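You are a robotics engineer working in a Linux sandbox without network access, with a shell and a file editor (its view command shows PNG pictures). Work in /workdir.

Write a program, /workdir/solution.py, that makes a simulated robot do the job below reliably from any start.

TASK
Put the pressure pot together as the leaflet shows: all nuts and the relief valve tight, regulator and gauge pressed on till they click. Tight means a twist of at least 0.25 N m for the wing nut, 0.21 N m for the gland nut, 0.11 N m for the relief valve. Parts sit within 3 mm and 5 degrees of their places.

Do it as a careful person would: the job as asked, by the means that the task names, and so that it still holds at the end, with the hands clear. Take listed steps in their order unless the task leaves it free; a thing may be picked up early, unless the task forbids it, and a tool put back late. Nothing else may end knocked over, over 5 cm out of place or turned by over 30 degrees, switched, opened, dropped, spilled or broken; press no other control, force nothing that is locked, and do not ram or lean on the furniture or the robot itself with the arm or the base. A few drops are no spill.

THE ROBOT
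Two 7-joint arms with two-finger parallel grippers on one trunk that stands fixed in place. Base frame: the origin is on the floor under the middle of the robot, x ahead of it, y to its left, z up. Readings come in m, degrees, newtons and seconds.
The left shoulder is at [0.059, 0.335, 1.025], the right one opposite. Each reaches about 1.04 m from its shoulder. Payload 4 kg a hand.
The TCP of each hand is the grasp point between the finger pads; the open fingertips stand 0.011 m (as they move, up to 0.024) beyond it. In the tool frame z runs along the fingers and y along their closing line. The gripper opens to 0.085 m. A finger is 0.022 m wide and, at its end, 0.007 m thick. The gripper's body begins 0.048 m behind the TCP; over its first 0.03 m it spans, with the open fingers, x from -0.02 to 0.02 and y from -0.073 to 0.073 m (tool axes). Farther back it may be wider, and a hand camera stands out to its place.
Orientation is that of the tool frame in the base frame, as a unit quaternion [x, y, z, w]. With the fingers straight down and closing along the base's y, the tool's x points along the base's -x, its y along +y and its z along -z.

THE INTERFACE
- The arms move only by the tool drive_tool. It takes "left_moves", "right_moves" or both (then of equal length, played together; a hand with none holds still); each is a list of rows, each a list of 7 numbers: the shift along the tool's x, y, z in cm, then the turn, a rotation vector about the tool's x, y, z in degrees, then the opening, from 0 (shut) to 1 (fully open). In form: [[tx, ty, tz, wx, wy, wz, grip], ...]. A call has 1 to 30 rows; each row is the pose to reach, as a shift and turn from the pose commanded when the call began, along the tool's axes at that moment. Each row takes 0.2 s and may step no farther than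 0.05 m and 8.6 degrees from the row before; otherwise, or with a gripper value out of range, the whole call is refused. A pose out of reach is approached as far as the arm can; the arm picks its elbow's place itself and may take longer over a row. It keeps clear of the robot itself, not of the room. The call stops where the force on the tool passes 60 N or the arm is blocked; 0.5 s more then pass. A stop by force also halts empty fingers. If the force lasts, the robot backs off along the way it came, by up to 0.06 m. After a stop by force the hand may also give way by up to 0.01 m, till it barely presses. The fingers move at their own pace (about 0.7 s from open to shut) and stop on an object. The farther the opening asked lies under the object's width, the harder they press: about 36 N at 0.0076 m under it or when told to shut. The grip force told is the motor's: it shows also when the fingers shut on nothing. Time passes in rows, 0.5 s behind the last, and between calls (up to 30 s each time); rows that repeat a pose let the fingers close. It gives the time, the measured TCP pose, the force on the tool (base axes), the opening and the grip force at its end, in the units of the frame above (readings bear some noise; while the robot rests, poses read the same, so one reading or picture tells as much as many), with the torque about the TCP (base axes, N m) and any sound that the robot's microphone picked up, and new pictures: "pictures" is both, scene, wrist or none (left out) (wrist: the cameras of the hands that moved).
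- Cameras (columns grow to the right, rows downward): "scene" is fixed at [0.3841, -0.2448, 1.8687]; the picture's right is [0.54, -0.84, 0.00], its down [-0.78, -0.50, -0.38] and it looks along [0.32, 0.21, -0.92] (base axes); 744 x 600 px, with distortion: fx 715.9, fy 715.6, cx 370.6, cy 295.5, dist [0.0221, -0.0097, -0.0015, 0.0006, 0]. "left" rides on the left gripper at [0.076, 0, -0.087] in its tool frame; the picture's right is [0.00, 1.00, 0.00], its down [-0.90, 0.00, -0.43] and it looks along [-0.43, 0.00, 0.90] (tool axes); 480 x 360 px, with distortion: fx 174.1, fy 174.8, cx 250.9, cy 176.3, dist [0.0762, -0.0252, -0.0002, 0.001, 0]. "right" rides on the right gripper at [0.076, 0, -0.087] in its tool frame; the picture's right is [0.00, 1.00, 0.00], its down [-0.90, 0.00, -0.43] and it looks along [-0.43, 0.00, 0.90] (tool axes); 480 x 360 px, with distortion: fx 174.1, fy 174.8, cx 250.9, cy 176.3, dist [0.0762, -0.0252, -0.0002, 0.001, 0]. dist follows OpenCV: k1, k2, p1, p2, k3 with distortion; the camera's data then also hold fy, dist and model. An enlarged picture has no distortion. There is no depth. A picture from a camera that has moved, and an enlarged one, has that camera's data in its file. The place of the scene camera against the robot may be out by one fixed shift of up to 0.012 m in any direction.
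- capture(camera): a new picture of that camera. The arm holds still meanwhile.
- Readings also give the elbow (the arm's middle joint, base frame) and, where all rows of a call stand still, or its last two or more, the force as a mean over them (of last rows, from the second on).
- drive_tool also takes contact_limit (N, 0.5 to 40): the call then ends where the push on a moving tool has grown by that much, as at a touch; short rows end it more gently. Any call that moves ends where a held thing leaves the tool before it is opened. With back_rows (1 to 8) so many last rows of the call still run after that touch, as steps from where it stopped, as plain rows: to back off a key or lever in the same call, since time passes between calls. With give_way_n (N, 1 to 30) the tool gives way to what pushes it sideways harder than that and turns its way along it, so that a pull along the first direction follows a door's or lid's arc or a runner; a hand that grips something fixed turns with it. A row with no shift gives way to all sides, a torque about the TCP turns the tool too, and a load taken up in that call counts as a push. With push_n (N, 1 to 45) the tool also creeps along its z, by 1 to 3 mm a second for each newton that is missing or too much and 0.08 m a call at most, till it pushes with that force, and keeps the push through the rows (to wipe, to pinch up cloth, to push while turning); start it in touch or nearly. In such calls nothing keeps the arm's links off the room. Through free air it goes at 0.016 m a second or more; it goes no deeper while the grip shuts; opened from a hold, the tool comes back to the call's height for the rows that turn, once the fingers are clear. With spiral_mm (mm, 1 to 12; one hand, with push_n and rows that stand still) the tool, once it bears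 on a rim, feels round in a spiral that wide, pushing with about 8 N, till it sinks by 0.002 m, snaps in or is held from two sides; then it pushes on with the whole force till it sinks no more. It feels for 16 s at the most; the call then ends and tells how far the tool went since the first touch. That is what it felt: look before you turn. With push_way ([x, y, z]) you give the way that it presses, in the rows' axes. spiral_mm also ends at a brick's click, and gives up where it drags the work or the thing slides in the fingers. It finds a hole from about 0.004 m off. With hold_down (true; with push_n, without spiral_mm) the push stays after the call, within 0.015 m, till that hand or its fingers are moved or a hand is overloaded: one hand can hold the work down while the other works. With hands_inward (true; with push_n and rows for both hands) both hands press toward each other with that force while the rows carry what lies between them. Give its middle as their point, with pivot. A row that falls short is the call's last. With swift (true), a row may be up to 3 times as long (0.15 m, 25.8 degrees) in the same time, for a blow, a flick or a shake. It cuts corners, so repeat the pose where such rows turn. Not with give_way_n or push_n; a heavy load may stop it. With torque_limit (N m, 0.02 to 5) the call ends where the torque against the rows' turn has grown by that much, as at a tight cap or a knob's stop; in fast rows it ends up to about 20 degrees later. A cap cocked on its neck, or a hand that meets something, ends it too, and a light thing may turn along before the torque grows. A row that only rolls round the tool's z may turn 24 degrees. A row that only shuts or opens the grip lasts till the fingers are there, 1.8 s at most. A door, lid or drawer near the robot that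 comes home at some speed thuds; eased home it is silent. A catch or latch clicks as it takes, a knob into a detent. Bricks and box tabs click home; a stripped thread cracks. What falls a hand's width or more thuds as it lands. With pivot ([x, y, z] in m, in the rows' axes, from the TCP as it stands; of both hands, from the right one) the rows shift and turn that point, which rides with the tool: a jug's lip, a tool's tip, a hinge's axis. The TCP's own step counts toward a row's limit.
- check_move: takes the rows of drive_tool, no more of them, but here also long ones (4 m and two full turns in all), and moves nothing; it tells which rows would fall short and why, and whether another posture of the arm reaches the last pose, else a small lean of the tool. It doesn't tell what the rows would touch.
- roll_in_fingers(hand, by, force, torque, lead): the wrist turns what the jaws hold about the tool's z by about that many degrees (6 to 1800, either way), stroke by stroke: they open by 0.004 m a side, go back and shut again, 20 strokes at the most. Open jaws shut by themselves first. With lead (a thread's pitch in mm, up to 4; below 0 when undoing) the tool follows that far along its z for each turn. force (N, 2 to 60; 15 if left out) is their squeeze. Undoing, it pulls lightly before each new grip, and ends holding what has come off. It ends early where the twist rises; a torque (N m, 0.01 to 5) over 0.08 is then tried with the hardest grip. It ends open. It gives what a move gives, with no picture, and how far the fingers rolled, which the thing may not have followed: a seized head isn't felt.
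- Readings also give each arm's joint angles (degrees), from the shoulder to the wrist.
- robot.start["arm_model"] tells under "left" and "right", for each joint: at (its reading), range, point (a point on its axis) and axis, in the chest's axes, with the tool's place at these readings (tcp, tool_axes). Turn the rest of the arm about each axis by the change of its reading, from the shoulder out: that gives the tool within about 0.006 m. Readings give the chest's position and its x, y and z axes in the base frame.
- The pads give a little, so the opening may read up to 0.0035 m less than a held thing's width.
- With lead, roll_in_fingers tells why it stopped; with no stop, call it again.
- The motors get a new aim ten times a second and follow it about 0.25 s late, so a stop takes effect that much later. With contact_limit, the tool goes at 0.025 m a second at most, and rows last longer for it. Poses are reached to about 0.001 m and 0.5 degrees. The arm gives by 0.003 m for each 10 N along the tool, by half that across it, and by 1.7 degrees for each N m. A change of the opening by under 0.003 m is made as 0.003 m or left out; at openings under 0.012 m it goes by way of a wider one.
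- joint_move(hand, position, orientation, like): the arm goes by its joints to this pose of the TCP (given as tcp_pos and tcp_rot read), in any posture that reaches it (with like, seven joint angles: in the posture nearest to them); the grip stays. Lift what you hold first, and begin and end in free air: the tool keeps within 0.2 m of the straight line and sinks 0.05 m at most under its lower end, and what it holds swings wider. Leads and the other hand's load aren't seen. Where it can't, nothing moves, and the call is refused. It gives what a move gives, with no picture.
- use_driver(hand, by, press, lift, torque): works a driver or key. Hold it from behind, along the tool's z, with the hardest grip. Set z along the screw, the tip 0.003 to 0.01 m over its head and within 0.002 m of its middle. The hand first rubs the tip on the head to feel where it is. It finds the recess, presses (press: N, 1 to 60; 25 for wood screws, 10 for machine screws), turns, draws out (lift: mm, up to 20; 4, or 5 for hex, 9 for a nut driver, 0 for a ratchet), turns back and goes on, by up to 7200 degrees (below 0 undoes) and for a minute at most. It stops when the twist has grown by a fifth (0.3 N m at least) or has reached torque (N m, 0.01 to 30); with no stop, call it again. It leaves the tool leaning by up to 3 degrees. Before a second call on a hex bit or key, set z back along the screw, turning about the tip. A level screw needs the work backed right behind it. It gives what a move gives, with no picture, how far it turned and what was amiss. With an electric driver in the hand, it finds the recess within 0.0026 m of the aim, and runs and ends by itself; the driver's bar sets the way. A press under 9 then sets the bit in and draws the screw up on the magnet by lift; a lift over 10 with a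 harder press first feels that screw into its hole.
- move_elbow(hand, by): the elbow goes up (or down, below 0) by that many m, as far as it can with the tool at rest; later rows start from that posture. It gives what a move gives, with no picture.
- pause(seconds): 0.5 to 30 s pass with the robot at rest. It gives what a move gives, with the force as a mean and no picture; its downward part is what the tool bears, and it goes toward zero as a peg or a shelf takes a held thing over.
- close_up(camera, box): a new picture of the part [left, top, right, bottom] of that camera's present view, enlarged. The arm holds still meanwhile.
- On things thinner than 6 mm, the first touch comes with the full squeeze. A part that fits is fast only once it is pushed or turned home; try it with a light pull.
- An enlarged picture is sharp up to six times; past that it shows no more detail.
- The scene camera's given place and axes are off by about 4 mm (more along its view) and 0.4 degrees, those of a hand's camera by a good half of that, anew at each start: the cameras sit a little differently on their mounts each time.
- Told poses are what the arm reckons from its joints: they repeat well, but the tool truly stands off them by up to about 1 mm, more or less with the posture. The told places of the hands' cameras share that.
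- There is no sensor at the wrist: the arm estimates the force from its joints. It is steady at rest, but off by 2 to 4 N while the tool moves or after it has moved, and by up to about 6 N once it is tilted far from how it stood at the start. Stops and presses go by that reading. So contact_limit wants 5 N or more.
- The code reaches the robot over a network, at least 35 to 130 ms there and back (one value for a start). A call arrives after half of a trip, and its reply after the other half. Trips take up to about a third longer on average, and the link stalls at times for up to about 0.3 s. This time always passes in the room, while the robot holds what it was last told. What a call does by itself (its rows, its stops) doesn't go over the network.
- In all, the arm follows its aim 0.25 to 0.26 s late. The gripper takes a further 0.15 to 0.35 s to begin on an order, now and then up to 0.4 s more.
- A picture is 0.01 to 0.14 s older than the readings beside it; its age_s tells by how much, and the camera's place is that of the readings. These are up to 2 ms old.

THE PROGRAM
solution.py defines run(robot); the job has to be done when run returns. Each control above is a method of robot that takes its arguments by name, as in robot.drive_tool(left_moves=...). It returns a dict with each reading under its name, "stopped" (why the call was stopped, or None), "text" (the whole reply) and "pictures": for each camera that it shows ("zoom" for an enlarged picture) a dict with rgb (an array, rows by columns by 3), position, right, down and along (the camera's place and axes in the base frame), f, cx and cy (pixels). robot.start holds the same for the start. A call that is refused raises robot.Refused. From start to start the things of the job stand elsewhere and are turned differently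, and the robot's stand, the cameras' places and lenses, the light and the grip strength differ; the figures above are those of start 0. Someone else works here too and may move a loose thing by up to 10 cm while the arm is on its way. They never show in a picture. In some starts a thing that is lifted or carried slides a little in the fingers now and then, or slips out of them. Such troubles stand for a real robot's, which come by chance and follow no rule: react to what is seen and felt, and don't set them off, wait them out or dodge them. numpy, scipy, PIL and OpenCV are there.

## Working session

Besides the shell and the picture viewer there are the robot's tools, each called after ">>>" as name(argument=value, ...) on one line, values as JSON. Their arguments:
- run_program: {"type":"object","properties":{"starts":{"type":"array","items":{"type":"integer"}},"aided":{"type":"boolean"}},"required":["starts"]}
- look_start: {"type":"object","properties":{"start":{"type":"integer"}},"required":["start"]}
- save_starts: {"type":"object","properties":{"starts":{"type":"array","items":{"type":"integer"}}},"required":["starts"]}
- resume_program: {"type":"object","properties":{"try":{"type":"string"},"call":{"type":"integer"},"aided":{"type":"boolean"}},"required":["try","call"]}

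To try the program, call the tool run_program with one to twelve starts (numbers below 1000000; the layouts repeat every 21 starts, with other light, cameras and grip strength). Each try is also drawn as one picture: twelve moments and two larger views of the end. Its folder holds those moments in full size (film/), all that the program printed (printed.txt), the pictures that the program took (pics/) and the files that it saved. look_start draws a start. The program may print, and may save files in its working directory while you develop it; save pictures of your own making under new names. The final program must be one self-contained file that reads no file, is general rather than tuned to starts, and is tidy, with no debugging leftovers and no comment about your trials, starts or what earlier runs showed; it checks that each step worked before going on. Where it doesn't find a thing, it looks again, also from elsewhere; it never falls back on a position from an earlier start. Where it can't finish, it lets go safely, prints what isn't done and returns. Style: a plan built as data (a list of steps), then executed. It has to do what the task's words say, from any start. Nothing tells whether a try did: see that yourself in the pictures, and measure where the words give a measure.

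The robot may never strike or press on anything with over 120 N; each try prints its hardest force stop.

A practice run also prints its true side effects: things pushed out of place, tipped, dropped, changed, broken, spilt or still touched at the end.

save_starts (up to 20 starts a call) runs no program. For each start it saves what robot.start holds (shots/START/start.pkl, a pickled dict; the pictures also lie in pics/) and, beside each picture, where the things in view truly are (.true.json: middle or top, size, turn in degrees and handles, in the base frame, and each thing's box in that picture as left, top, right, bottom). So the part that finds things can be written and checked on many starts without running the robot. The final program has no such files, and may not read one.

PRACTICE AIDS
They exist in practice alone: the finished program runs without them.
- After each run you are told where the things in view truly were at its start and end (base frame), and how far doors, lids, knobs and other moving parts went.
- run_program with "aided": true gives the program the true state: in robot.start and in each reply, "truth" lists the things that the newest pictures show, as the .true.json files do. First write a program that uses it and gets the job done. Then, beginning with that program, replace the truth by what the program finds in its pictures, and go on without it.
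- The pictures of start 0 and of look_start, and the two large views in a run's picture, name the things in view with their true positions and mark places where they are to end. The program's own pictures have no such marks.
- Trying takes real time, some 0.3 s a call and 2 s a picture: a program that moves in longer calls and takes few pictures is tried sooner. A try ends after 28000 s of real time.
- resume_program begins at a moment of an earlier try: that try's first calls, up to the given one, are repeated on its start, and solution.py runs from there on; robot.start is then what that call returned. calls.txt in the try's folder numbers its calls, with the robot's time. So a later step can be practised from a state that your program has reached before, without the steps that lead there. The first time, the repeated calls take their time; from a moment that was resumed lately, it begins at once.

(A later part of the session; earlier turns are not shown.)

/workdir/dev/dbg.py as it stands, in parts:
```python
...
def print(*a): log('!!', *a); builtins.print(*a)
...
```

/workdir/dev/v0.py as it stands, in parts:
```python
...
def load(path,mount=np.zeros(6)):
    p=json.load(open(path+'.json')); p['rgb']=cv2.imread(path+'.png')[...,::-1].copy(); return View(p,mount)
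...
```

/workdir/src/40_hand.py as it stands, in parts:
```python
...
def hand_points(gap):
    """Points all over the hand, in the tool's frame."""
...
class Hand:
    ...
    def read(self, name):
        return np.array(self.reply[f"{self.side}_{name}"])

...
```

```bash
cd /workdir; cat src/75_job.py src/80_run.py; cat dev/b1.py dev/full.py dev/ed.py dev/build.sh dev/lg.sh
```

```text
# ---------------------------------------------------------------- doing it

@dataclass
class Work:
    """How far a step has come."""
    step: Step
    part: Part
    failed: list = field(default_factory=list)       # the tool's axes in the grasps tried
    hand: Hand = None                                # that put the part on
    grasp: Pose = None                               # where its tool last held it, in the pot's frame
    stroke: float = 0                                # degrees that the wrist may still turn it on
    fast: bool = False                               # felt to be tight, or heard to click


class Job(Crew):
    def prepare(self):
        """Finds everything, brings the pot into reach and calibrates the cameras on it."""
        self.search()
        self.bench.note_homes()
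        self.persist(self.draw_pot)
        self.calibrate_all()

    def calibrate_all(self):
        for hand in sorted(self.hands.values(), key=lambda hand: flat(hand.aim.p - self.pot.pose.p)):
            self.persist(lambda: self.calibrate(hand))

    def persist(self, action, attempts=7):
        """Does an action, putting things right and trying again if it goes wrong."""
        trouble = None
        for _ in range(attempts):
            try:
                if trouble:
                    self.recover()
                return action()
            except Trouble as new:
                print(f"trouble: {new}")
                trouble = new
        raise trouble

    def recover(self):
        """Frees the hands and finds what is missing."""
        for hand in self.hands.values():
            if hand.lost_load:
                part = hand.load.part
                part.pose, part.missing = Pose.upright((hand.pose @ hand.load.pose).at_height(BENCH).p), True
                hand.load = None
            elif hand.load and not self.pot.missing:
                self.put_back(hand)
        pot_moved = self.pot.missing
        self.search()
        if pot_moved:
            self.draw_pot()

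    def put_back(self, hand):
        """Sets the load down where it can be taken anew."""
        load, part = hand.load, hand.load.part
        goal = Pose(self.bench.free_spot(hand.side), part.home.R) if GRIPS[part.kind].pegged else part.home
        goal = max((goal.spun(yaw) for yaw in range(0, 360, 15)), key=lambda goal: self.bench.ease(hand.side, load, goal))
        rise = 0.045 if part.kind == "tube" else 0.02
        self.travel(hand, goal.shifted(UP * (rise + 0.02)) @ load.pose.inverse())
        part.pose = self.lower(hand, goal, rise, 0, 4 * MM, slack=0.012)
        hand.load = None
        hand.set_fingers(load.gap + 0.012)

    def clear_hands(self):
        """Sets down what the hands still hold, and takes them away from the work."""
        for hand in sorted(self.hands.values(), key=lambda hand: hand.aim.p[2]):
            with suppress(Trouble):
                if hand.load and not hand.lost_load:
                    self.put_back(hand)
            with suppress(Trouble):
                if hand.load and not hand.lost_load:
                    hand.touch(hand.aim.at_height(BENCH + 0.025))
                    hand.set_fingers(hand.gap + 0.012)
                hand.load = None
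                self.park(hand)

    def draw_pot(self, wanted=None):
        """Slides the pot to where the hands can work on it."""
        hand = self.free_hand(self.pot.pose.p + (0, -0.03, 0))
        self.measure_pot(hand)
        spot = self.bench.best_spot(wanted)
        for _ in range(3):
            if self.bench.spot_margin(self.pot.pose.p, wanted) > min(self.bench.spot_margin(spot, wanted) - 2.5 * MM, 0.012):
                return
            (self.slide_open_pot if self.pot.kind == "pot" else self.slide_closed_pot)(hand, spot - self.pot.pose.p)
            self.pot.pose = self.pot.pose.shifted(spot - self.pot.pose.p)
            self.measure_pot(hand)

    def slide_open_pot(self, hand, by):
        """Tows it with two fingers behind its near wall."""
        way, tools = unit(by), []
        for lean, turned in product((0, 10, 20, 30), (0, 180)):
            R = turn(np.cross(unit((self.pot.pose.p - SHOULDERS[hand.side]) * [1, 1, 0]), UP), lean) @ tool_axes(heading(by) + turned)
            tools.append(Pose(self.pot.pose.p + UP * 0.086 + way * 0.028 - R[:, 2] * 0.02, R))
        tool = max(tools, key=lambda tool: min(reach_left(hand.side, tool.shifted(UP * 0.07)), 0.004, spin_left(hand.side, tool) * MM))
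        hand.opening = 0.05
        self.travel(hand, tool.shifted(UP * 0.05))
        self.sight_again(hand)
        if not hand.move(tool, contact_limit=10):
            raise Lost(self.pot)
        hand.shift(by + way * 0.018, pace=0.008)
        hand.shift(way * -0.015)

    def sight_again(self, hand):
        """Makes sure that the pot hasn't been moved."""
        before = self.pot.pose
        self.sight(hand, self.pot, 0.012, 20)
        if flat(self.pot.pose.p - before.p) > 0.008:
            raise Lost(self.pot)

    def slide_closed_pot(self, hand, by):
        """Takes it by the boss of its lid."""
        pot, grip = self.pot.pose, GRIPS["lid"]
        tools = [pot.shifted(UP * LID_SEAT * MM) @ grasp_on(grip, yaw, 0) for yaw in range(0, 360, 10)]
        tool = max(tools, key=lambda tool: min(self.bench.room_for(tool, 0.038, None), spin_left(hand.side, tool) * MM))
        hand.opening = 0.038
        self.travel(hand, tool.shifted(UP * 0.06))
        self.sight_again(hand)
        if not hand.move(tool, contact_limit=10):
            raise Lost(self.pot)
        hand.set_fingers(0)
        hand.shift(by, pace=0.005)
        hand.set_fingers(0.038)

    # ------------------------------------------------------------ taking and bringing

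    def approach(self, work):
        """Brings a hand over a part and looks at it. Gives the hand, its grasp on the part and the picture."""
        part, grip = work.part, GRIPS[work.part.kind]
        for _ in range(4):
            room, side, grasp = self.bench.best_grasp(work.step, part, work.failed)
            if room < 1.5 * MM and flat(part.pose.p - self.pot.pose.p) < 0.125:
                self.draw_pot(part)
                room, side, grasp = self.bench.best_grasp(work.step, part, work.failed)
            if room < -1.5 * MM:
                break
            hand, before = self.hands[side], part.pose
            self.take_turn(hand)
            hand.opening = (grip.width + 2 * grip.room) * MM
            tool = part.pose @ grasp
            high = tool.at_height(self.bench.safe_height(tool, tool))
            vantage = self.bench.vantage(side, part, high, overhead=work.step.way == "press_on")
            self.travel(hand, vantage)
            view = self.sight(hand, part, 0.015)
            if flat(part.pose.p - before.p) < 0.008 and abs(wrap(part.pose.yaw - before.yaw, part.shape.period)) < 10:
                part.pose = Pose(part.pose.p, before.R).spun(wrap(part.pose.yaw - before.yaw, part.shape.period))
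                if vantage is not high:
                    self.travel(hand, high)
                return hand, grasp, view
        raise Lost(part)

    def pick(self, work):
        hand, grasp, view = self.approach(work)
        part, grip, views = work.part, GRIPS[work.part.kind], [view]
        shows = self.bench.viewer(part)
        work.failed.append(hand.aim.R)
        hand.move((part.pose @ grasp).shifted(UP * max(0.02, part.shape.height - grip.tips * MM + 0.008)))
        if shows(hand.pose) > 0.7:
            views.append(self.sight(hand, part, 0.005, 0))
        self.settle(part, views)
        tool = part.pose @ grasp
        hand.touch(tool)
        if hand.pose.p[2] > tool.p[2] + 2.7 * MM:
            raise Trouble(f"the fingers met something beside the {part.kind}")
        hand.set_fingers(max(grip.width - grip.squeeze, 0) * MM)
        if not max(grip.width - 3, 1) * MM < hand.gap < (grip.width + 3) * MM:
            hand.set_fingers((grip.width + 2 * grip.room) * MM)
            raise Trouble(f"the fingers didn't close on the {part.kind}")
        inside = hand.pose.inverse() @ part.pose
        inside.p[1] = grasp.inverse().p[1]
        hand.load, part.pose = Load(part, inside, hand.gap), None
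        if shows(hand.pose) > 0.7:
            self.check_load(hand)
        hand.shift(UP * 0.015, pace=0.01)
        return hand

    @staticmethod
    def settle(part, views):
        """Fixes a standing part's height from all pictures, and its place from the nearest one."""
        pose = fit(views, part.shape, part.pose, (0.02, 0.02, 0.004, 0, 0, 0.1)).pose
        level = part.levels[np.argmin(np.abs(part.levels - pose.p[2]))]
        if abs(level - pose.p[2]) < 3 * MM:
            pose = pose.at_height(level)
        part.pose = fit(views[-1:], part.shape, pose, (0.02, 0.02, 0.0002, 0, 0, 0.1)).pose

    def line_up(self, hand, step):
        """Carries the load to just over its place. Gives its seat in the base frame."""
        load = hand.load
        seat = self.bench.best_seat(step, hand.side, load)[1]
        over = (self.pot.pose @ seat).shifted(UP * ((step.mouth - step.at[2]) * MM + 0.025))
        tool = over @ load.pose.inverse()
        aside = unit(tool.R[:, 0] * [1, 1, 0]) * -(0.06 if step.kind == "lid" else 0.025)
        high = tool.shifted(aside).at_height(max(tool.p[2], self.bench.safe_height(hand.aim, tool, load)))
        self.take_turn(hand)
        self.travel(hand, high, pace=0.03)
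        self.check_load(hand)
        if high.p[2] > tool.p[2] + 0.015:
            hand.move(over.shifted(aside) @ load.pose.inverse(), pace=0.03)
            self.check_load(hand)
        return self.sight_seat(hand, step) @ seat

    def sight_seat(self, hand, step):
        """The pot's pose, as measured round the place of a step."""
        pot, shape = self.pot.pose, self.pot.shape
        spot = pot(np.array([*step.at[:2], min(step.mouth - 8, 130)]) * MM)
        view = self.look(hand, outline(shape, pot, 0.005) if hand.load.part.big else spot + BALL * 0.042, self.pot)
        seen = fit([view], shape, pot, (0.003, 0.003, 0.0002, 0, 0, 0.01), reach=4 * MM)
        if seen.quality < CLEAR:
            raise Lost(self.pot)
        if hand.load.part.big:
            return pot if flat(seen.pose.p - pot.p) < 1 * MM else seen.pose
        self.pot.pose = seen.pose
        return fit([view], shape.near(step.at, 14), seen.pose, (0.001, 0.001, 0.0002, 0, 0, 0), reach=1.2 * MM).pose

    def lower(self, hand, goal, rise, short, beyond, slack):
        """Lowers the load from `rise` over its goal to `short` over it, or by `beyond` more if it doesn't
        touch. Where it is held up by over `slack`, it tries a little aside. Gives the goal that worked."""
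        load = hand.load
        along, across = unit(hand.aim.R[:, 0] * [1, 1, 0]), hand.aim.R[:, 1]
        for tries, (a, b) in enumerate([(0, 0), (0, 0), (1, 0), (-1, 0), (0, 1), (0, -1), (2, 0), (-2, 0)]):
            aim = goal.shifted((a * along + b * across) * 0.9 * MM)
            if tries:
                hand.shift(UP * 0.008, pace=0.01)
                self.check_load(hand)
            for height in (0.012, 0.002):
                if not hand.move(aim.shifted(UP * (rise + height)) @ load.pose.inverse(), pace=0.02):
                    raise Trouble("the hand was stopped on its way")
            hand.touch(aim.shifted(UP * (short - beyond)) @ load.pose.inverse())
            if hand.lost_load:
                raise Trouble(f"the {load.part.kind} slipped out of the fingers")
            if (hand.pose @ load.pose).p[2] - goal.p[2] < short + slack:
                return aim
        raise Trouble(f"the {load.part.kind} doesn't go on")

    def put_on(self, work, beyond=3 * MM):
        """Brings the part onto its place, and still holds it there."""
        step = work.step
        hand = next((hand for hand in self.hands.values() if hand.load), None) or self.pick(work)
        rise, short = (step.mouth - step.at[2]) * MM, step.short * MM
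        goal = self.lower(hand, self.line_up(hand, step), rise, short, beyond, np.clip((rise - short) / 2, 1.7 * MM, 4 * MM))
        work.part.seat, work.hand, work.fast, hand.load = self.pot.pose.inverse() @ goal, hand, False, None

    def let_go(self, work):
        step = work.step
        work.grasp = self.pot.pose.inverse() @ work.hand.aim
        work.hand.set_fingers((step.thread.swing if step.thread else GRIPS[step.kind].width + 7) * MM)

    def grip_again(self, work):
        hand, tool = work.hand, self.pot.pose @ work.grasp
        hand.opening = (work.step.thread.swing if work.step.thread else GRIPS[work.step.kind].width + 7) * MM
        self.travel(hand, tool.shifted(UP * 0.03))
        hand.touch(tool)
        hand.set_fingers(0)

    def inspect(self, work):
        """Makes sure that a part is on its place. Gives how far it stands above its seat."""
        hand, step, part, shape = work.hand, work.step, work.part, work.part.shape
        tool, pressed = self.pot.pose @ work.grasp, step.way == "press_on"
        top = self.bench.place_of(part).p[2] + shape.height + (0.09 if part.big else 0.035)
        tool = tool.at_height(max(top, self.bench.safe_height(tool, tool)))
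        self.take_turn(hand)
        self.travel(hand, tool)
        if pressed and not work.fast:
            self.travel(hand, self.bench.vantage(hand.side, part, tool, overhead=True))
        if step.thread or pressed:
            view = self.look(hand, outline(self.pot.shape, self.pot.pose, 0.005), self.pot)
            seen = fit([view], self.pot.shape, self.pot.pose, (0.003, 0.003, 0.0002, 0, 0, 0.02), reach=5 * MM)
            if seen.quality < CLEAR:
                raise Lost(self.pot)
            self.pot.pose, part.seat = seen.pose, Pose(np.array(step.at) * MM, part.seat.R)
        goal = self.bench.place_of(part)
        view = self.look(hand, outline(shape, goal, 0.015), part)
        goal = find_yaw(view, shape, goal, 180 if step.thread else 45 if pressed and not work.fast else 0)
        play = 0.001 if part.big else 0.0002
        seen = max((fit([view], shape, goal.shifted(UP * rise * MM), (play, play, 0.003, 0.02, 0.02, 0.1))
                    for rise in (0, 2.5, 5, 8)), key=lambda seen: seen.quality)
        if seen.quality < CLEAR or flat(seen.pose.p - goal.p) > 2.2 * MM or seen.pose.tilt > 4:
            part.pose, part.seat = seen.pose, None
            raise Lost(part)
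        part.seat = self.pot.pose.inverse() @ Pose.upright(goal.p, seen.pose.yaw)
        return seen.pose.p[2] - goal.p[2]

    # ------------------------------------------------------------ the ways to fit a part

    def lay_on(self, work, beyond):
        part = work.part
        if not part.seat:
            self.put_on(work, beyond)
            self.let_go(work)
        height = self.inspect(work)
        if height > 4 * MM:
            part.pose, part.seat = self.bench.place_of(part).shifted(UP * height), None
            raise Trouble(f"the {part.kind} doesn't lie flat")

    def drop_in(self, work):
        self.lay_on(work, 0)

    def set_down(self, work):
        self.lay_on(work, 3 * MM)

    def pot_follows(self, hand, axis):
        """Whether the pot has turned along with a part, about that axis."""
        before, shape = self.pot.pose, self.pot.shape
        view = self.look(hand, outline(shape, before, 0.04), self.pot)
        give = (hand.pose.p - hand.aim.p) * [1, 1, 0]
        guess = likeliest(view, shape, [before] + [before.swung(turn(UP, -angle), axis).shifted(share * give)
                                                   for angle in np.arange(1, 50, 0.7) for share in (0, 1)])
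        seen = fit([view], shape, guess, (0.003, 0.003, 0.0002, 0, 0, 0.03), reach=5 * MM)
        if seen.quality < CLEAR or wrap(before.yaw - seen.pose.yaw) < 2.5:
            return False
        self.pot.pose = seen.pose
        return True

    def tighten(self, work, free, most):
        """Turns a part down in strokes, and lets go. After `free` turns it goes on in short steps till the pot
        turns along or the wings force the fingers apart, or, slipping on a round part, for `most` turns."""
        hand, thread, gap = work.hand, work.step.thread, work.hand.gap
        axis = self.bench.place_of(work.part).p
        free, most, gone = 360 * free, 360 * most, 0.0
        try:
            while gone < most and not work.fast:
                if work.stroke < 3:
                    hand.set_fingers(thread.swing * MM)
                    hand.twist(axis, -thread.stroke)
                    hand.set_fingers(0)
                    work.stroke += thread.stroke
                    if hand.gap < (GRIPS[work.step.kind].width - 3.5) * MM:
                        raise Trouble(f"the fingers didn't close on the {work.step.kind}")
                else:
                    running = gone < free - 1
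                    asked = min(work.stroke, free - gone if running else 20)
                    angle = hand.twist(axis, asked, thread.pitch * MM, **({"torque_limit": SAFE_TWIST} if running else {}))
                    gone, work.stroke, free = gone + max(angle, 5), work.stroke - angle, free if angle == asked else 0
                gap = min(gap, hand.gap)
                if gone > free + 1:
                    work.fast = self.pot_follows(hand, axis) or thread.winged and hand.gap > gap + 1 * MM
            work.fast = work.fast or not thread.winged
        finally:
            self.let_go(work)

    def screw_on(self, work):
        thread = work.step.thread
        if not work.part.seat:
            self.put_on(work)
            work.stroke = thread.stroke
            self.tighten(work, thread.free, thread.most)
        height = self.inspect(work)
        for _ in range(2):
            if work.fast and height < SEATED:
                break
            lag = wrap(work.part.seat.yaw + 90 - work.grasp.yaw, 180) * thread.winged
            work.grasp, work.stroke, work.fast = work.grasp.swung(turn(UP, lag), work.part.seat.p), work.stroke + lag, False
            self.grip_again(work)
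            self.tighten(work, 0, max(height, 0) / MM / thread.pitch + 2)
            height = self.inspect(work)
        if not (work.fast and height < SEATED):
            raise Trouble(f"the {work.step.kind} doesn't come tight")

    @staticmethod
    def push(hand, give):
        """Pushes straight down, harder and harder, till a click or till the tool has sunk by `give`."""
        start = hand.aim
        for depth in np.arange(0.008, 0.045, 0.006):
            going = hand.drive([start.shifted(-UP * depth)], held=True, contact_limit=40)
            clicked, sunk = hand.heard_click, start.p[2] - hand.pose.p[2]
            if clicked or not going or sunk > give:
                break
        hand.drive([start.shifted(-UP * sunk)], held=True)
        return clicked

    def push_on_top(self, work):
        hand, shape = work.hand, work.part.shape
        hand.opening = 2 * shape.solids[np.argmax(shape.solids[:, 4]), 2] - 0.008
        top = self.bench.place_of(work.part).p + UP * (shape.height + tip_length(hand.opening))
        tool = Pose(top, tool_axes(swing_and_twist(hand.aim.R)[1]))
        self.travel(hand, tool.shifted(UP * 0.015))
        hand.touch(tool.shifted(-UP * 0.002))
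        work.fast = self.push(hand, 0.006) or work.fast

    def press_on(self, work):
        """Sets the part on its pin, turns it to face right, since the click locks it, and presses it home."""
        part = work.part
        if not part.seat:
            self.put_on(work)
            self.let_go(work)
        pushed = False
        for _ in range(6):
            height, askew = self.inspect(work), part.seat.yaw
            if work.fast and height < SEATED:
                return
            if pushed and abs(askew) < 3:
                self.push_on_top(work)
                continue
            self.grip_again(work)
            if abs(askew) > 1.5:
                work.hand.twist(self.bench.place_of(part).p, askew)
                part.seat = part.seat.spun(-askew)
            if abs(askew) < 5:
                work.fast, pushed = self.push(work.hand, 0.006), True
            self.let_go(work)
        raise Trouble(f"the {work.step.kind} doesn't click")

    def do(self, step):
        loose = [part for part in self.bench.parts if part.kind == step.kind and not part.seat]
        work = Work(step, min(loose, key=lambda part: flat(part.pose.p - self.pot.pose.p)))
        self.persist(lambda: getattr(self, step.way)(work))
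        if step.kind == "lid":
            self.pot.kind = "closed pot"
            self.calibrate_all()


def run(robot):
    job, undone = Job(robot), list(PLAN)
    try:
        job.prepare()
        while undone:
            job.do(undone[0])
            undone.pop(0)
    except Trouble as trouble:
        print(f"giving up: {trouble}")
    job.clear_hands()
    print("not done: " + ", ".join(step.kind for step in undone) if undone else "the pressure pot is put together")
"""dev build: src + dbg + x1 + extras; optional state from RUN:KEY"""
import sys,glob,base64,py_compile
parts=[open(f).read() for f in sorted(glob.glob('/workdir/src/*.py'))+['/workdir/dev/dbg.py','/workdir/dev/x1.py']]
for a in sys.argv[1:]:
    if ':' in a:
        run,key=a.split(':'); f=glob.glob('/workdir/runs/%03d_*%s/state_%s.pkl'%(int(run.split('_')[0]),'start'+run.split('_')[1] if '_' in run else '',key))[0]
        parts.append('STATE=%r\n'%open(f,'rb').read())
    else: parts.append(open(a).read())
open('/workdir/solution.py','w').write('\n'.join(parts)); py_compile.compile('/workdir/solution.py',doraise=True)

def run(robot):
    robot=Spy(robot); job=Job(robot); first=0
    try:
        if 'STATE' in globals(): first=load_state(job)['next']
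        else: job.prepare(); save_state(job,0,next=0)
        for i,step in list(enumerate(PLAN))[first:globals().get('LAST',99)]:
            if i in globals().get('SKIP',()): continue
            job.do(step); save_state(job,i+1,next=i+1)
        log('ALL DONE')
    except Exception:
        log('FAILED',traceback.format_exc()); builtins.print('FAILED')
    job.clear_hands()
def sub(path, old, new, count=1):
    s=open(path).read()
    assert s.count(old)>=1, (path, old[:60])
    open(path,'w').write(s.replace(old,new,count))
def span(path, first, after, new):
    s=open(path).read(); a=s.index(first); b=s.index(after,a) if after else len(s)
    open(path,'w').write(s[:a]+new+s[b:])
S='src/20_shapes.py'; V='src/30_vision.py'; H='src/40_hand.py'; P='src/50_plan.py'; B='src/60_bench.py'; C='src/70_crew.py'; J='src/75_job.py'
#!/bin/bash
# usage: dev/build.sh [extra files...]  -> solution.py = src + extras
cd /workdir; cat src/*.py "$@" > solution.py; python3 -m py_compile solution.py
#!/bin/bash
# dev/lg.sh RUN[_startN] [grep pattern] [width]
r=${1%%_*}; s=""; [[ $1 == *_* ]] && s=_start${1##*_}
for f in /workdir/runs/$(printf %03d $((10#$r)))${s:-_*}/log.txt; do [ -z "$s" ] && echo "-- $(basename $(dirname $f))"; sed -e 's/  */ /g' $f | grep -E "${2:-.}" | cut -c1-${3:-200}; done
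```

```bash
cd /workdir; cat dev/dbg.py dev/x1.py; cat dev/lib.py; cat dev/drop.py; cat /tmp/d1.py; ls runs | tail -50; ls /tmp/cases.pkl; df -h /workdir /tmp | tail -2
```

```text
# ---- development logging
import pickle, time, builtins, traceback
np.set_printoptions(suppress=True, precision=4, linewidth=220)
LOG = open('log.txt', 'w')
def log(*a): builtins.print(*a, file=LOG, flush=True)
def print(*a): log('!!', *a); builtins.print(*a)
def ps(p): return '(%.1f %.1f %.1f) yaw %.1f tilt %.1f' % (*(p.p*1000), p.yaw, p.tilt)
SPY = [None]
class Spy:
    def __init__(s, robot):
        s.r = robot; s.start = robot.start; s.Refused = robot.Refused; s.n = 0; s.truth = {}; s.note(robot.start); SPY[0] = s; s.fresh = {}
        if 'left' not in (robot.start.get('pictures') or {}) or 'right' not in robot.start['pictures']:
            s.start = dict(s.pause(seconds=0.5)); s.start['pictures'] = {c: s.capture(camera=c)['pictures'][c] for c in ('left', 'right', 'scene')}
    def note(s, r):
        seen = {}
        for t in r.get('truth', []) or []: seen.setdefault(t['name'], []).append(t)
        if r.get('pictures'): s.fresh = seen
        s.truth.update(seen)
    def __getattr__(s, name):
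        def f(**k):
            r = getattr(s.r, name)(**k); s.n += 1; s.note(r); s.last = list(r['pictures'].values())[0] if r.get('pictures') else None
            h = k.get('hand') or ('left' if 'left_moves' in k else 'right' if 'right_moves' in k else None)
            if h:
                R = Rotation.from_quat(r[h+'_tcp_rot']).as_matrix(); sw, yw = swing_and_twist(R)
                opts = ' '.join('%s=%.3g' % (a[:3], b) for a, b in k.items() if not a.endswith('_moves') and a != 'hand' and b)
                extra = ' | '.join(l for l in r['text'].split('\n') if not l.startswith(('t:', 'left_', 'right_', 'chest', 'right joints allow', 'left joints allow')))
                extra = re.sub(r'stopped in row (\d+) \(\w+ hand\): the (force|torque) (on the tool changed|grew).*?(\||$)', r'STOP-\2 row \1 ', extra)
                log('  #%d t%.0f %s %s %s' % (s.n, r['t'], h[0], name if name != 'drive_tool' else 'n%d' % len(k[h+'_moves']), opts), '(%.1f %.1f %.1f)' % tuple(np.array(r[h+'_tcp_pos'])*1000), 'yaw%.1f ln%.1f' % (yw, np.degrees(np.linalg.norm(sw))),
                    'F %.0f %.0f %.0f' % tuple(r[h+'_contact_force']), 'Mz %.2f' % r[h+'_moment'][2], 'gap%.1f/%.0f' % (r[h+'_finger_gap']*1000, r[h+'_grasp_force']), 'q%.0f,%.0f' % tuple(np.array(r[h+'_joint angles'])[[3,6]]), extra)
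            return r
        return f
TN={'pot':'pressure pot','closed pot':'pressure pot','liner':'pot liner','gasket':'lid gasket','lid':'pot lid','tube':'pick-up tube','washer':'clamp washer','wing nut':'wing nut','gland nut':'gland nut','valve':'relief valve','regulator':'air regulator','gauge':'air gauge'}
def tpose(name, t):
    p=np.array(t['centre']); p[2]=t['foot_top_z'][0]; yaw=t['yaw']+90
    if name=='regulator': p-=toward(yaw+90)*0.0065
    return Pose.upright(p,yaw)
def versus(name, pose):
    ts = SPY[0].fresh.get(TN.get(name), [])
    if not ts: return ''
    t = min(ts, key=lambda t: flat(np.array(t['centre']) - pose.p)); q = tpose(name, t)
    return 'TRUE%+.1f%+.1f%+.1f y%+.0f t%.0f' % (*((q.p - pose.p) * 1000), wrap(q.yaw - pose.yaw, SHAPES[name].period) * (SHAPES[name].marks is not None), t['tilt'])
_fit = fit; NFIT = [0]; QUIET = [0]
def fit(views, shape, pose, *a, **k):
    r = _fit(views, shape, pose, *a, **k)
    if QUIET[0]: return r
    name = [n for n, s in SHAPES.items() if s is shape]; name = name[0] if name else '?'
    import sys; who = sys._getframe(1).f_code.co_name
    if who == 'pot_follows' and abs(wrap(r.pose.yaw - sys._getframe(1).f_locals['before'].yaw)) < 0.7 and r.quality > 0.6: return r
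    if who == '<genexpr>': TRIES.append((views, shape, pose, r)); return r
    NFIT[0] += 1; show(views, shape, pose, r, who, name); return r
TRIES = []
def flush(who):
    if TRIES:
        views, shape, pose, r = max(TRIES, key=lambda t: t[3].quality); pose = TRIES[0][2]
        log('  tries', ' '.join('%.2f' % t[3].quality for t in TRIES)); NFIT[0] += 1; TRIES.clear()
        show(views, shape, pose, r, who, [n for n, s in SHAPES.items() if s is shape][0])
def show(views, shape, pose, r, who, name):
    log('  fit%d %s %s' % (NFIT[0], who, name), ps(r.pose), 'q%.2f' % r.quality, 'd%+.1f%+.1f%+.1f' % tuple((r.pose.p - pose.p) * 1000), versus(name, r.pose))
    for i, view in enumerate(views[-1:]):
        im = np.ascontiguousarray(view.rgb[..., ::-1]); e = seen_edges(view, shape, r.pose)
        for u in view.project(r.pose(e[:, :3])): cv2.circle(im, tuple(int(round(c * 16)) for c in np.clip(u, -999, 9999)), 8, (255, 0, 255), -1, cv2.LINE_AA, 4)
        cv2.putText(im, '%d %s %s q%.2f' % (NFIT[0], who, name, r.quality), (4, 16), 0, 0.5, (0, 255, 255), 1)
        cv2.imwrite('fit%03d_%d.jpg' % (NFIT[0], i), im, [cv2.IMWRITE_JPEG_QUALITY, 88])
_scan = scan
def scan(*a, **k):
    r = _scan(*a, **k)
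    if not QUIET[0]: log('  scan %.2f' % r[0][0])
    return r
_cand = Crew.candidates
def candidates(*a):
    QUIET[0] = 1
    try: return _cand(*a)
    finally: QUIET[0] = 0
Crew.candidates = candidates
_assign = Crew.assign
def assign(self, found):
    parts = self.missing; _assign(self, found); SPY[0].fresh = SPY[0].truth
    for kind in {p.kind: 0 for p in parts}:
        mine = [p.pose for p in parts if p.kind == kind and not p.missing]
        c = sorted([f for f in found if f[1] == kind], key=lambda f: -f[0])
        log('  assign', kind, *['%.2f %s' % (max([f[0] for f in c if flat(f[2].p - p.p) < 0.012] or [0]), versus(kind, p) or ps(p)) for p in mine], '| next', ['%.2f (%.0f %.0f)' % (f[0], *(f[2].p[:2]*1000)) for f in c if all(flat(f[2].p - p.p) > 0.012 for p in mine)][:1])
Crew.assign = assign
def traced(cls, name):
    f = getattr(cls, name)
    def g(self, *a, **k):
        if name != 'check_load': log('>', name, *[getattr(getattr(x, 'step', x), 'kind', None) or getattr(x, 'side', '') for x in a])
        try: return f(self, *a, **k)
        finally: flush(name)
    setattr(cls, name, g)
for n in 'check_load search calibrate draw_pot pick line_up inspect recover screw_on press_on put_back tighten grip_again push_on_top'.split():
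    if hasattr(Job, n): traced(Job, n)
_look = Hand.look; LOOKS = open('looks.pkl', 'wb')
def look(self, points, others, past_load=True):
    v = _look(self, points, others, past_load); spy = SPY[0]
    import sys; f = sys._getframe(1); who = []
    while f and len(who) < 6: who.append(f.f_code.co_name); f = f.f_back
    if 'pot_follows' in who: return v
    pickle.dump(dict(n=spy.n, side=self.side, tool=(self.pose.p, self.pose.R), told=(v.told.p, v.told.R), mount=self.mount, gap=self.gap, who=who, truth=spy.fresh,
                     load=self.load and (self.load.part.kind, self.load.pose.p, self.load.pose.R), pic={k: x for k, x in spy.last.items() if k != 'rgb'},
                     jpg=cv2.imencode('.jpg', v.rgb[..., ::-1], [cv2.IMWRITE_JPEG_QUALITY, 97])[1].tobytes()), LOOKS); LOOKS.flush()
    return v
Hand.look = look

def tp(p): return None if p is None else (p.p.tolist(),p.R.tolist())
def fp(t): return None if t is None else Pose(*t)
def save_state(job,key,**extra):
    b=job.bench
    st=dict(pot=(b.pot.kind,tp(b.pot.pose)),parts=[(p.kind,tp(p.pose),tp(p.seat),tp(p.home)) for p in b.parts],stands=b.stands.tolist(),boards=b.boards.tolist(),
            hands=[((h.mount.tolist(),tp(h.camera)),h.opening,tp(h.aim),h.landings,h.load and (b.parts.index(h.load.part),tp(h.load.pose),h.load.gap,h.load.quality)) for h in job.hands.values()],extra=extra)
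    pickle.dump(st,open('state_%s.pkl'%key,'wb'),2); log('=== state',key,'after call',SPY[0].n)
def load_state(job):
    st=pickle.loads(STATE); b=job.bench; b.pot.kind=st['pot'][0]; b.pot.pose=fp(st['pot'][1]); b.pot.missing=False; b.parts=[Part(k,fp(a),False,fp(h[0] if h else a),fp(c)) for k,a,c,*h in st['parts']]; b.stands=np.array(st['stands']); b.boards=np.array(st.get('boards',b.boards))
    for h,(m,o,a,l,ld) in zip(job.hands.values(),st['hands']): h.mount,h.camera,h.opening,h.aim,h.landings,h.load=*((np.array(m[0]),fp(m[1])) if len(m)==2 else (np.array(m),CAMERA)),o,fp(a),l,ld and Load(b.parts[ld[0]],fp(ld[1]),ld[2],ld[-1])
    return st['extra']
def tlog(*names):
    for n in names: log('   TRUE',n,[(t['centre'],t['yaw'],t['tilt'],t['foot_top_z']) for t in SPY[0].truth.get(TN[n],[])])
import glob,json,pickle,sys,time
from scipy.optimize import least_squares
for _f in sorted(glob.glob('/workdir/src/*.py')): exec(compile(open(_f).read(),_f,'exec'))
np.set_printoptions(suppress=True, precision=4, linewidth=200)
def loadpic(path):
    p=json.load(open(path+'.json')); p['rgb']=cv2.imread(path+'.png')[...,::-1].copy(); return p
def overlay(view,shape,pose,text='',k=1,im=None,marks=True):
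    if im is None: im=cv2.resize(np.ascontiguousarray(view.rgb[...,::-1]),None,fx=k,fy=k,interpolation=cv2.INTER_CUBIC)
    e=seen_edges(view,shape,pose)
    for u in view.project(pose(e[:,:3])): cv2.circle(im,tuple(int(round(((c+0.5)*k-0.5)*16)) for c in u),12,(255,0,255),-1,cv2.LINE_AA,4)
    cv2.putText(im,text,(4,16),0,0.5,(0,255,255),1)
    return im
def sheet(ims,cols,W=480,path='/tmp/a.png'):
    ims=[cv2.resize(i,(W,W*3//4),interpolation=cv2.INTER_AREA) for i in ims]
    while len(ims)%cols: ims.append(np.zeros_like(ims[0]))
    cv2.imwrite(path,np.vstack([np.hstack(ims[i:i+cols]) for i in range(0,len(ims),cols)]))
def ps(p): return '(%.1f %.1f %.1f) yaw %.1f tilt %.1f'%(*(p.p*1000),p.yaw,p.tilt)
def ring_stats(view,shape,pose,reach=1.5*MM,marks=False):
    e=seen_edges(view,shape,pose)
    miss,sl,clear,pix=edge_misses(view,e,pose,reach,pose.R)
    P=pose(e[:,:3]); uv=view.project(P); _,n,_,_=steps_across(view,e,pose,2)
    per=np.sum((view.project(pose(e[:,:3]+1e-4*e[:,6:9]))-uv)*n,1)/0.1
    key=np.round(np.column_stack([e[:,2]/MM,np.hypot(e[:,0],e[:,1])/MM,e[:,11]]),1); out=[]
    for k in np.unique(key,axis=0):
        m=np.all(key==k,1)
        if m.sum()>5:
            d=(miss/per)[m]; out.append('z%.1f r%.1f s%d n%d: %+.2f±%.2f c%.2f'%(*k,m.sum(),np.median(d),1.48*np.median(abs(d-np.median(d))),clear[m].mean()))
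    return ' | '.join(out)
def unwrap(view,pose,z,r0,r1,k=12,W=900,marks=(),at=(0,0)):
    a=np.linspace(0,2*np.pi,W,endpoint=False); r=np.arange(r1,r0,-1/k)
    P=np.stack([r[:,None]*np.cos(a)+at[0],r[:,None]*np.sin(a)+at[1],np.full((len(r),W),z)],-1)*MM
    uv=view.project(pose(P)).astype(np.float32); im=cv2.remap(np.ascontiguousarray(view.rgb[...,::-1]),uv[...,0],uv[...,1],cv2.INTER_CUBIC)
    for m in marks: im[int((r1-m)*k),::6]=(255,0,255)
    im[-2:]=0
    return im
def dview(d,mount=np.zeros(6)):
    back=Pose(*d['tool']).inverse(); boxes=hand_boxes(d['gap'])[:10]+np.array([-1,1])[:,None]*1.2*MM
    return View(d['pic'],Pose(*d['tool'])@CAMERA,mount,lambda p,e: behind_boxes(boxes,back(p),back(e)))
def bundle(views,make,x0,sig,solids,iters=(3,2,1,0.6,0.4),verbose=True):
    """make(x)->(mount,pose,edges). numeric bundle"""
    x=np.array(x0,float); sig=np.array(sig,float)
    for reach in iters:
        mount,pose,E=make(x); found=[]
        for v in views:
            v.remount(mount); eye=pose.inverse()(v.eye)
            fac=np.sum(unit(eye-E[:,:3])*E[:,6:9],1); keep=(E[:,11]==ALL)|(E[:,11]*fac>0)
            P=pose(E[:,:3]); keep&=~behind(solids,E[:,:3],eye,-0.7*MM)&v.shows(P)
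            if v.hidden: keep&=~v.hidden(P,v.eye)
            if keep.sum()<3: continue
            miss,sl,clear,pix=edge_misses(v,E[keep],pose,reach*MM,np.eye(3)); uv,n,_,_=steps_across(v,E[keep],pose,2)
            found.append((v,keep,uv+n*miss[:,None],n,clear,pix))
        def res(x):
            mount,pose,E=make(x); out=[]
            for v,keep,uv,n,clear,pix in found:
                v.remount(mount); out.append(np.sum((v.project(pose(E[keep,:3]))-uv)*n,1)*pix/MM*np.sqrt(clear))
            return out
        r=least_squares(lambda y:np.r_[np.concatenate(res(y))/max(0.15,0.2*reach)*0.4,(y-x0)/sig],x,x_scale=sig,loss='soft_l1',f_scale=0.5,max_nfev=8); x=r.x
    if verbose: print('per view rms',np.round([1.48*np.median(abs(o)) for o in res(x)],2))
    return x
TN={'pot':'pressure pot','liner':'pot liner','gasket':'lid gasket','lid':'pot lid','tube':'pick-up tube','washer':'clamp washer','wing nut':'wing nut','gland nut':'gland nut','valve':'relief valve','regulator':'air regulator','gauge':'air gauge','board':'nut board','block':'fittings block'}
def layout(n):
    out={}
    for m in (n%21,n%21+21):
        for f in glob.glob('/workdir/shots/%d/pics/*.true.json'%m):
            d=json.load(open(f)); d=d if isinstance(d,list) else d['things']
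            for t in d:
                k=[a for a,b in TN.items() if b==t['name']]
                if not k: continue
                p=np.array(t['centre']); p[2]=t['foot_top_z'][0]; yaw=t['yaw']+90
                if k[0]=='regulator': p-=toward(yaw+90)*0.0065
                L=out.setdefault(k[0],[])
                if all(flat(q.p-p)>0.01 for q in L): L.append(Pose.upright(p,yaw))
    return out
M5=dict(right=np.array([-1.6549,0.6687,-3.9106,1.1883,-2.985,-0.9628])*MM,left=np.array([-0.1096,0.9956,1.404,0.6074,-0.6968,-0.3212])*MM)
def refine(V,rings,solids,pose,zsig=0.7,rsig=0.7,show=True):
    """rings: list of (z,r,cue,sign,side[,at]); refine z,r with per-view shifts"""
    nR=len(rings); nV=len(V); x=np.zeros(2*nR+2+2*nV); x0=x.copy(); sig=np.r_[np.tile([zsig,rsig],nR),5,5,np.full(2*nV,0.25)]
    ns=[int(np.clip(6*r[1],36,160)) for r in rings]
    def edges(x): return np.vstack([ring(r[0]+x[2*i],r[1]+x[2*i+1],*r[2:],n=ns[i]) for i,r in enumerate(rings)])
    idx=np.repeat(np.arange(nR),ns)
    def vp(x,j): return pose.shifted(np.r_[x[2*nR:2*nR+2]+x[2*nR+2+2*j:2*nR+4+2*j],0]*MM)
    for reach in (1.0,0.7,0.5,0.3,0.25):
        E=edges(x); found=[]
        for j,v in enumerate(V):
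            p=vp(x,j); eye=p.inverse()(v.eye); fac=np.sum(unit(eye-E[:,:3])*E[:,6:9],1); keep=(E[:,11]==ALL)|(E[:,11]*fac>0)
            P=p(E[:,:3]); keep&=~behind(solids,E[:,:3],eye,-1.0*MM)&v.shows(P)
            if v.hidden: keep&=~v.hidden(P,v.eye)
            if keep.sum()<3: continue
            miss,sl,clear,pix=edge_misses(v,E[keep],p,reach*MM,np.eye(3)); uv,n,_,_=steps_across(v,E[keep],p,2)
            found.append((j,keep,uv+n*miss[:,None],n,clear,pix))
        def res(x):
            E=edges(x); return np.concatenate([np.sum((V[j].project(vp(x,j)(E[keep,:3]))-uv)*n,1)*pix/MM*np.sqrt(clear) for j,keep,uv,n,clear,pix in found])
        x=least_squares(lambda y:np.r_[res(y)/max(0.1,0.3*reach)*0.5,(y-x0)/sig],x,loss='soft_l1',f_scale=0.5,max_nfev=6).x
    r=res(x); ii=np.concatenate([idx[f[1]] for f in found]); cl=np.concatenate([f[4] for f in found])
    for i,g in enumerate(rings):
        m=ii==i
        if m.any(): print('   ',g,'-> z%.2f r%.2f  mad %.2f clear %.2f n%d'%(g[0]+x[2*i],g[1]+x[2*i+1],1.48*np.median(abs(r[m])),cl[m].mean(),m.sum()))
    print('    pos',(pose.p*1000)[:2]+x[2*nR:2*nR+2],'shifts',np.round(x[2*nR+2:],2))
def topview(v,pose,z,half,k=8):
    g=np.arange(-half,half,1/k); X,Y=np.meshgrid(g,-g)
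    uv=v.project(pose(np.stack([X,Y,0*X+z],-1)*MM)).astype(np.float32); im=cv2.remap(np.ascontiguousarray(v.rgb[...,::-1]),uv[...,0],uv[...,1],cv2.INTER_CUBIC)
    for m in np.arange(-(half//5)*5,half,5): im[int((m+half)*k),::5]=(255,0,255) if m else (0,255,255); im[::5,int((m+half)*k)]=(255,0,255) if m else (0,255,255)
    return im
def looks(run):
    for f in sorted(glob.glob('/workdir/runs/%s/looks.pkl'%run)):
        with open(f,'rb') as h:
            while True:
                try: d=pickle.load(h)
                except Exception: break
                d['run']=f.split('/')[-2]; yield d
def lview(d):
    pic=dict(d['pic']); pic['rgb']=cv2.imdecode(np.frombuffer(d['jpg'],np.uint8),1)[...,::-1].copy()
    back=Pose(*d['tool']).inverse(); boxes=hand_boxes(d['gap'])[:10]+np.array([-1,1])[:,None]*1.2*MM
    return View(pic,Pose(*d['told']),d['mount'],lambda p,e: behind_boxes(boxes,back(p),back(e)))
def tpose(name,t):
    p=np.array(t['centre']); p[2]=t['foot_top_z'][0]; yaw=t['yaw']+90
    if name=='regulator': p-=toward(yaw+90)*0.0065
    return Pose.upright(p,yaw)

def truth_of(kind, before):
    ts = SPY[0].fresh.get(TN[kind], [])
    ts = [t for t in ts if all(flat(np.array(t['centre']) - p) > 0.004 for p in before)]
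    return ts[0] if ts else None

def run(robot):
    robot=Spy(robot); job=Job(robot); b=job.bench
    rng=np.random.default_rng(int(abs(robot.start['left_tcp_pos'][0])*1e6))
    try:
        job.prepare()
        for step in PLAN[:3]: job.do(step)
        save_state(job,3,next=3)
        for k,(step,part) in enumerate(list(zip(PLAN,b.parts))[3:]):
            try:
                work=Work(step,part); hand=job.pick(work); load=hand.load
                h=rng.choice([0.02,0.06,0.13,-1]) if part.kind!='tube' else rng.choice([0.03,0.14])
                way=np.sign(SHOULDERS[hand.side][1])
                spot=b.free_spot(hand.side) if h>0 else job.pot.pose.p+toward(rng.uniform(0,360))*0.062+UP*0.11
                if h>0 and spot[0]<0.64: spot=np.array([0.70,way*rng.uniform(0.15,0.4),BENCH])
                hh=h if h>0 else 0.035
                R=hand.aim.R@load.pose.R
                v=unit((job.pot.pose.p-spot)*[1,1,0])*(0.012 if h>0 else 0.004)
                start=Pose(spot+UP*hh-v*2,R)@load.pose.inverse()
                job.travel(hand,start)
                rows=[]
                for i in range(1,6):
                    s=hand.aim.inverse()@start.shifted(v*i); rows.append([*(100*s.p),0,0,0,min(1,(load.gap+0.02)/FULL)])
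                hand.reply=robot.drive_tool(**{hand.side+'_moves':np.array(rows).tolist()}); hand.aim=hand.pose; hand.at_rest=False; hand.landings=0
                hand.load=None; hand.opening=FULL
                others=[b.place_of(p).p for p in b.parts if p.kind==part.kind and p is not part]
                part.pose=Pose(spot); part.missing=True
                job.raise_camera(hand,np.array([np.clip(spot[0]-0.1,0.5,0.7),spot[1],BENCH+0.38]))
                corners=np.array([(x,y,0) for x in (1,-1) for y in (1,-1)])
                job.look(hand,spot+corners*0.15); t=truth_of(part.kind,others)
                if not t: job.look(hand,spot+corners*0.5); t=truth_of(part.kind,others)
                if not t: log('DROP',part.kind,'h%.0f'%(h*1000),'gone'); part.pose=None; part.missing=False; continue
                c=np.array(t['centre']); log('DROP',part.kind,'h%.0f'%(h*1000),'went %.0f'%(flat(c-spot)*1000),'tilt',t['tilt'],'z',t['foot_top_z'],'at',t['centre'][:2],'yaw',t['yaw'])
                part.pose=Pose([*c[:2],t['foot_top_z'][0]-(0.13 if part.kind=='tube' else 0)]); part.missing=False
                if c[2]>0.7 and 0.4<c[0]<0.85:
                    for roll in (180,90,270):
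                        tool=Pose(c+UP*0.075,tool_axes(bearing(hand.side,c)+roll))
                        tool=tool.at_height(max(tool.p[2],b.safe_height(tool,tool)))
                        if reach_left(hand.side,tool)>0:
                            job.travel(hand,tool); job.look(hand,c+BALL*(0.09 if part.kind=='tube' else 0.045))
                save_state(job,4+k,next=4+k)
            except Trouble as e:
                log('!!',part.kind,e)
                for h_ in job.hands.values(): h_.load=None
                part.missing=False
        log('ALL DONE')
    except Exception:
        log('FAILED',traceback.format_exc()); builtins.print('FAILED')
    job.clear_hands(); robot.capture(camera='scene')
exec(open('/workdir/dev/lib.py').read())
import re
cases=[]
for f in sorted(glob.glob('/workdir/runs/031*/log.txt')):
    run=f.split('/')[-2]; L=[d for d in looks(run) if d['who'][1]=='run']
    drops=[l for l in open(f) if l.startswith('DROP') and 'gone' not in l]
    groups=[]
    for d in L:
        wide=d['tool'][0][2]>0.98 and abs(d['tool'][1][2,2])<0.95
        if wide and (not groups or groups[-1]['close'] or np.abs(groups[-1]['wide'][0]['tool'][0]-d['tool'][0]).max()>1e-4): groups.append(dict(wide=[],close=[]))
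        groups[-1]['wide' if wide else 'close'].append(d)
    for l in drops:
        kind=l[5:l.index(' h')]; at=np.array(eval(l[l.index(' at ')+4:l.index(' yaw')]))
        for g in groups:
            ts=[t for t in g['wide'][-1]['truth'].get(TN[kind],[]) if np.abs(np.array(t['centre'][:2])-at).max()<1e-4]
            if ts and not g.get('used'): g['used']=1; cases.append(dict(g,kind=kind,t=ts[0],run=run)); break
pickle.dump(cases,open('/tmp/cases.pkl','wb')); print(len(cases)); print(cases[-1]['t'])
ims=[]
for i,c in enumerate(cases):
    if c['t']['tilt']>10 and c['close']:
        print(i,c['run'],c['kind'],c['t']['tilt'],c['t']['yaw'],c['t']['foot_top_z'],len(c['close']))
        im=np.ascontiguousarray(lview(c['close'][0]).rgb[...,::-1]); cv2.putText(im,'%d %s'%(i,c['kind']),(4,20),0,0.7,(0,255,255),2); ims.append(im)
sheet(ims[:16],4,340)
015_start5
016_start5
017_start5
018_start5
019_start5
020_start10
020_start13
020_start17
020_start2
020_start31
020_start8
021_start8
022_start8
023_start8
024_start8
025_start8
026_start8
027_start100
027_start101
027_start102
027_start103
027_start104
027_start105
027_start106
027_start107
027_start108
027_start109
027_start110
027_start111
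028_start100
028_start101
028_start102
028_start103
028_start104
028_start105
028_start106
028_start107
028_start108
028_start109
028_start110
028_start111
029_start100
030_start112
030_start113
031_start114
031_start115
031_start116
031_start117
031_start118
031_start119
/tmp/cases.pkl
/dev/vda        252G  3.2G   79G   4% /
/dev/vda        252G  3.2G   79G   4% /
```

View /workdir/start0/pics/000_scene.png

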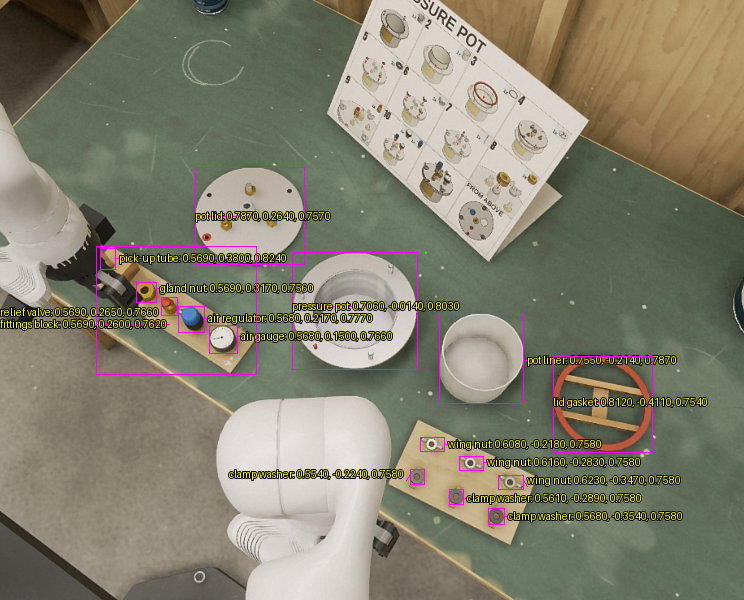

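```bash
cd /workdir; cat > /tmp/e.py <<'E'
exec(open('/workdir/dev/lib.py').read())
from collections import defaultdict
D=defaultdict(list)
for m in range(21):
    seen={}
    for f in glob.glob('/workdir/shots/%d/pics/*.true.json'%m):
        d=json.load(open(f)); d=d if isinstance(d,list) else d['things']
        for t in d: seen[(t['name'],tuple(t.get('centre',t.get('top',[0])) ))]=t
    for (n,c),t in seen.items(): D[n].append(t)
for n,ts in D.items():
    c=np.array([t.get('centre') for t in ts]); print(n,len(ts),'x',c[:,0].min(),c[:,0].max(),'|y|',abs(c[:,1]).min(),abs(c[:,1]).max(),'size',ts[0].get('size'),ts[0].get('foot_top_z'))
print(len(hand_points(0.02)))
E
python3 /tmp/e.py
```

```text
pressure pot 21 x 0.672 0.764 |y| 0.002 0.031 size [0.192, 0.192, 0.126] [0.74, 0.865]
pot liner 21 x 0.716 0.869 |y| 0.181 0.222 size [0.122, 0.122, 0.095] [0.74, 0.835]
lid gasket 21 x 0.722 0.827 |y| 0.379 0.424 size [0.153, 0.153, 0.004] [0.752, 0.756]
pot lid 21 x 0.747 0.826 |y| 0.216 0.299 size [0.192, 0.192, 0.034] [0.74, 0.774]
pick-up tube 21 x 0.542 0.637 |y| 0.296 0.436 size [0.018, 0.018, 0.152] [0.748, 0.9]
clamp washer 63 x 0.527 0.592 |y| 0.163 0.354 size [0.022, 0.022, 0.004] [0.756, 0.76]
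wing nut 63 x 0.582 0.647 |y| 0.166 0.353 size [0.038, 0.017, 0.02] [0.748, 0.768]
gland nut 21 x 0.544 0.628 |y| 0.233 0.373 size [0.031, 0.031, 0.016] [0.748, 0.763]
relief valve 21 x 0.543 0.625 |y| 0.181 0.322 size [0.02, 0.02, 0.036] [0.748, 0.784]
air regulator 21 x 0.542 0.637 |y| 0.132 0.274 size [0.043, 0.03, 0.058] [0.748, 0.806]
air gauge 21 x 0.54 0.655 |y| 0.066 0.21 size [0.041, 0.041, 0.037] [0.748, 0.785]
fittings block 14 x 0.543 0.62 |y| 0.176 0.317 size [0.29, 0.07, 0.045] [0.74, 0.785]
nut board 7 x 0.569 0.614 |y| 0.232 0.276 size [0.2, 0.11, 0.016] [0.74, 0.756]
2360
```

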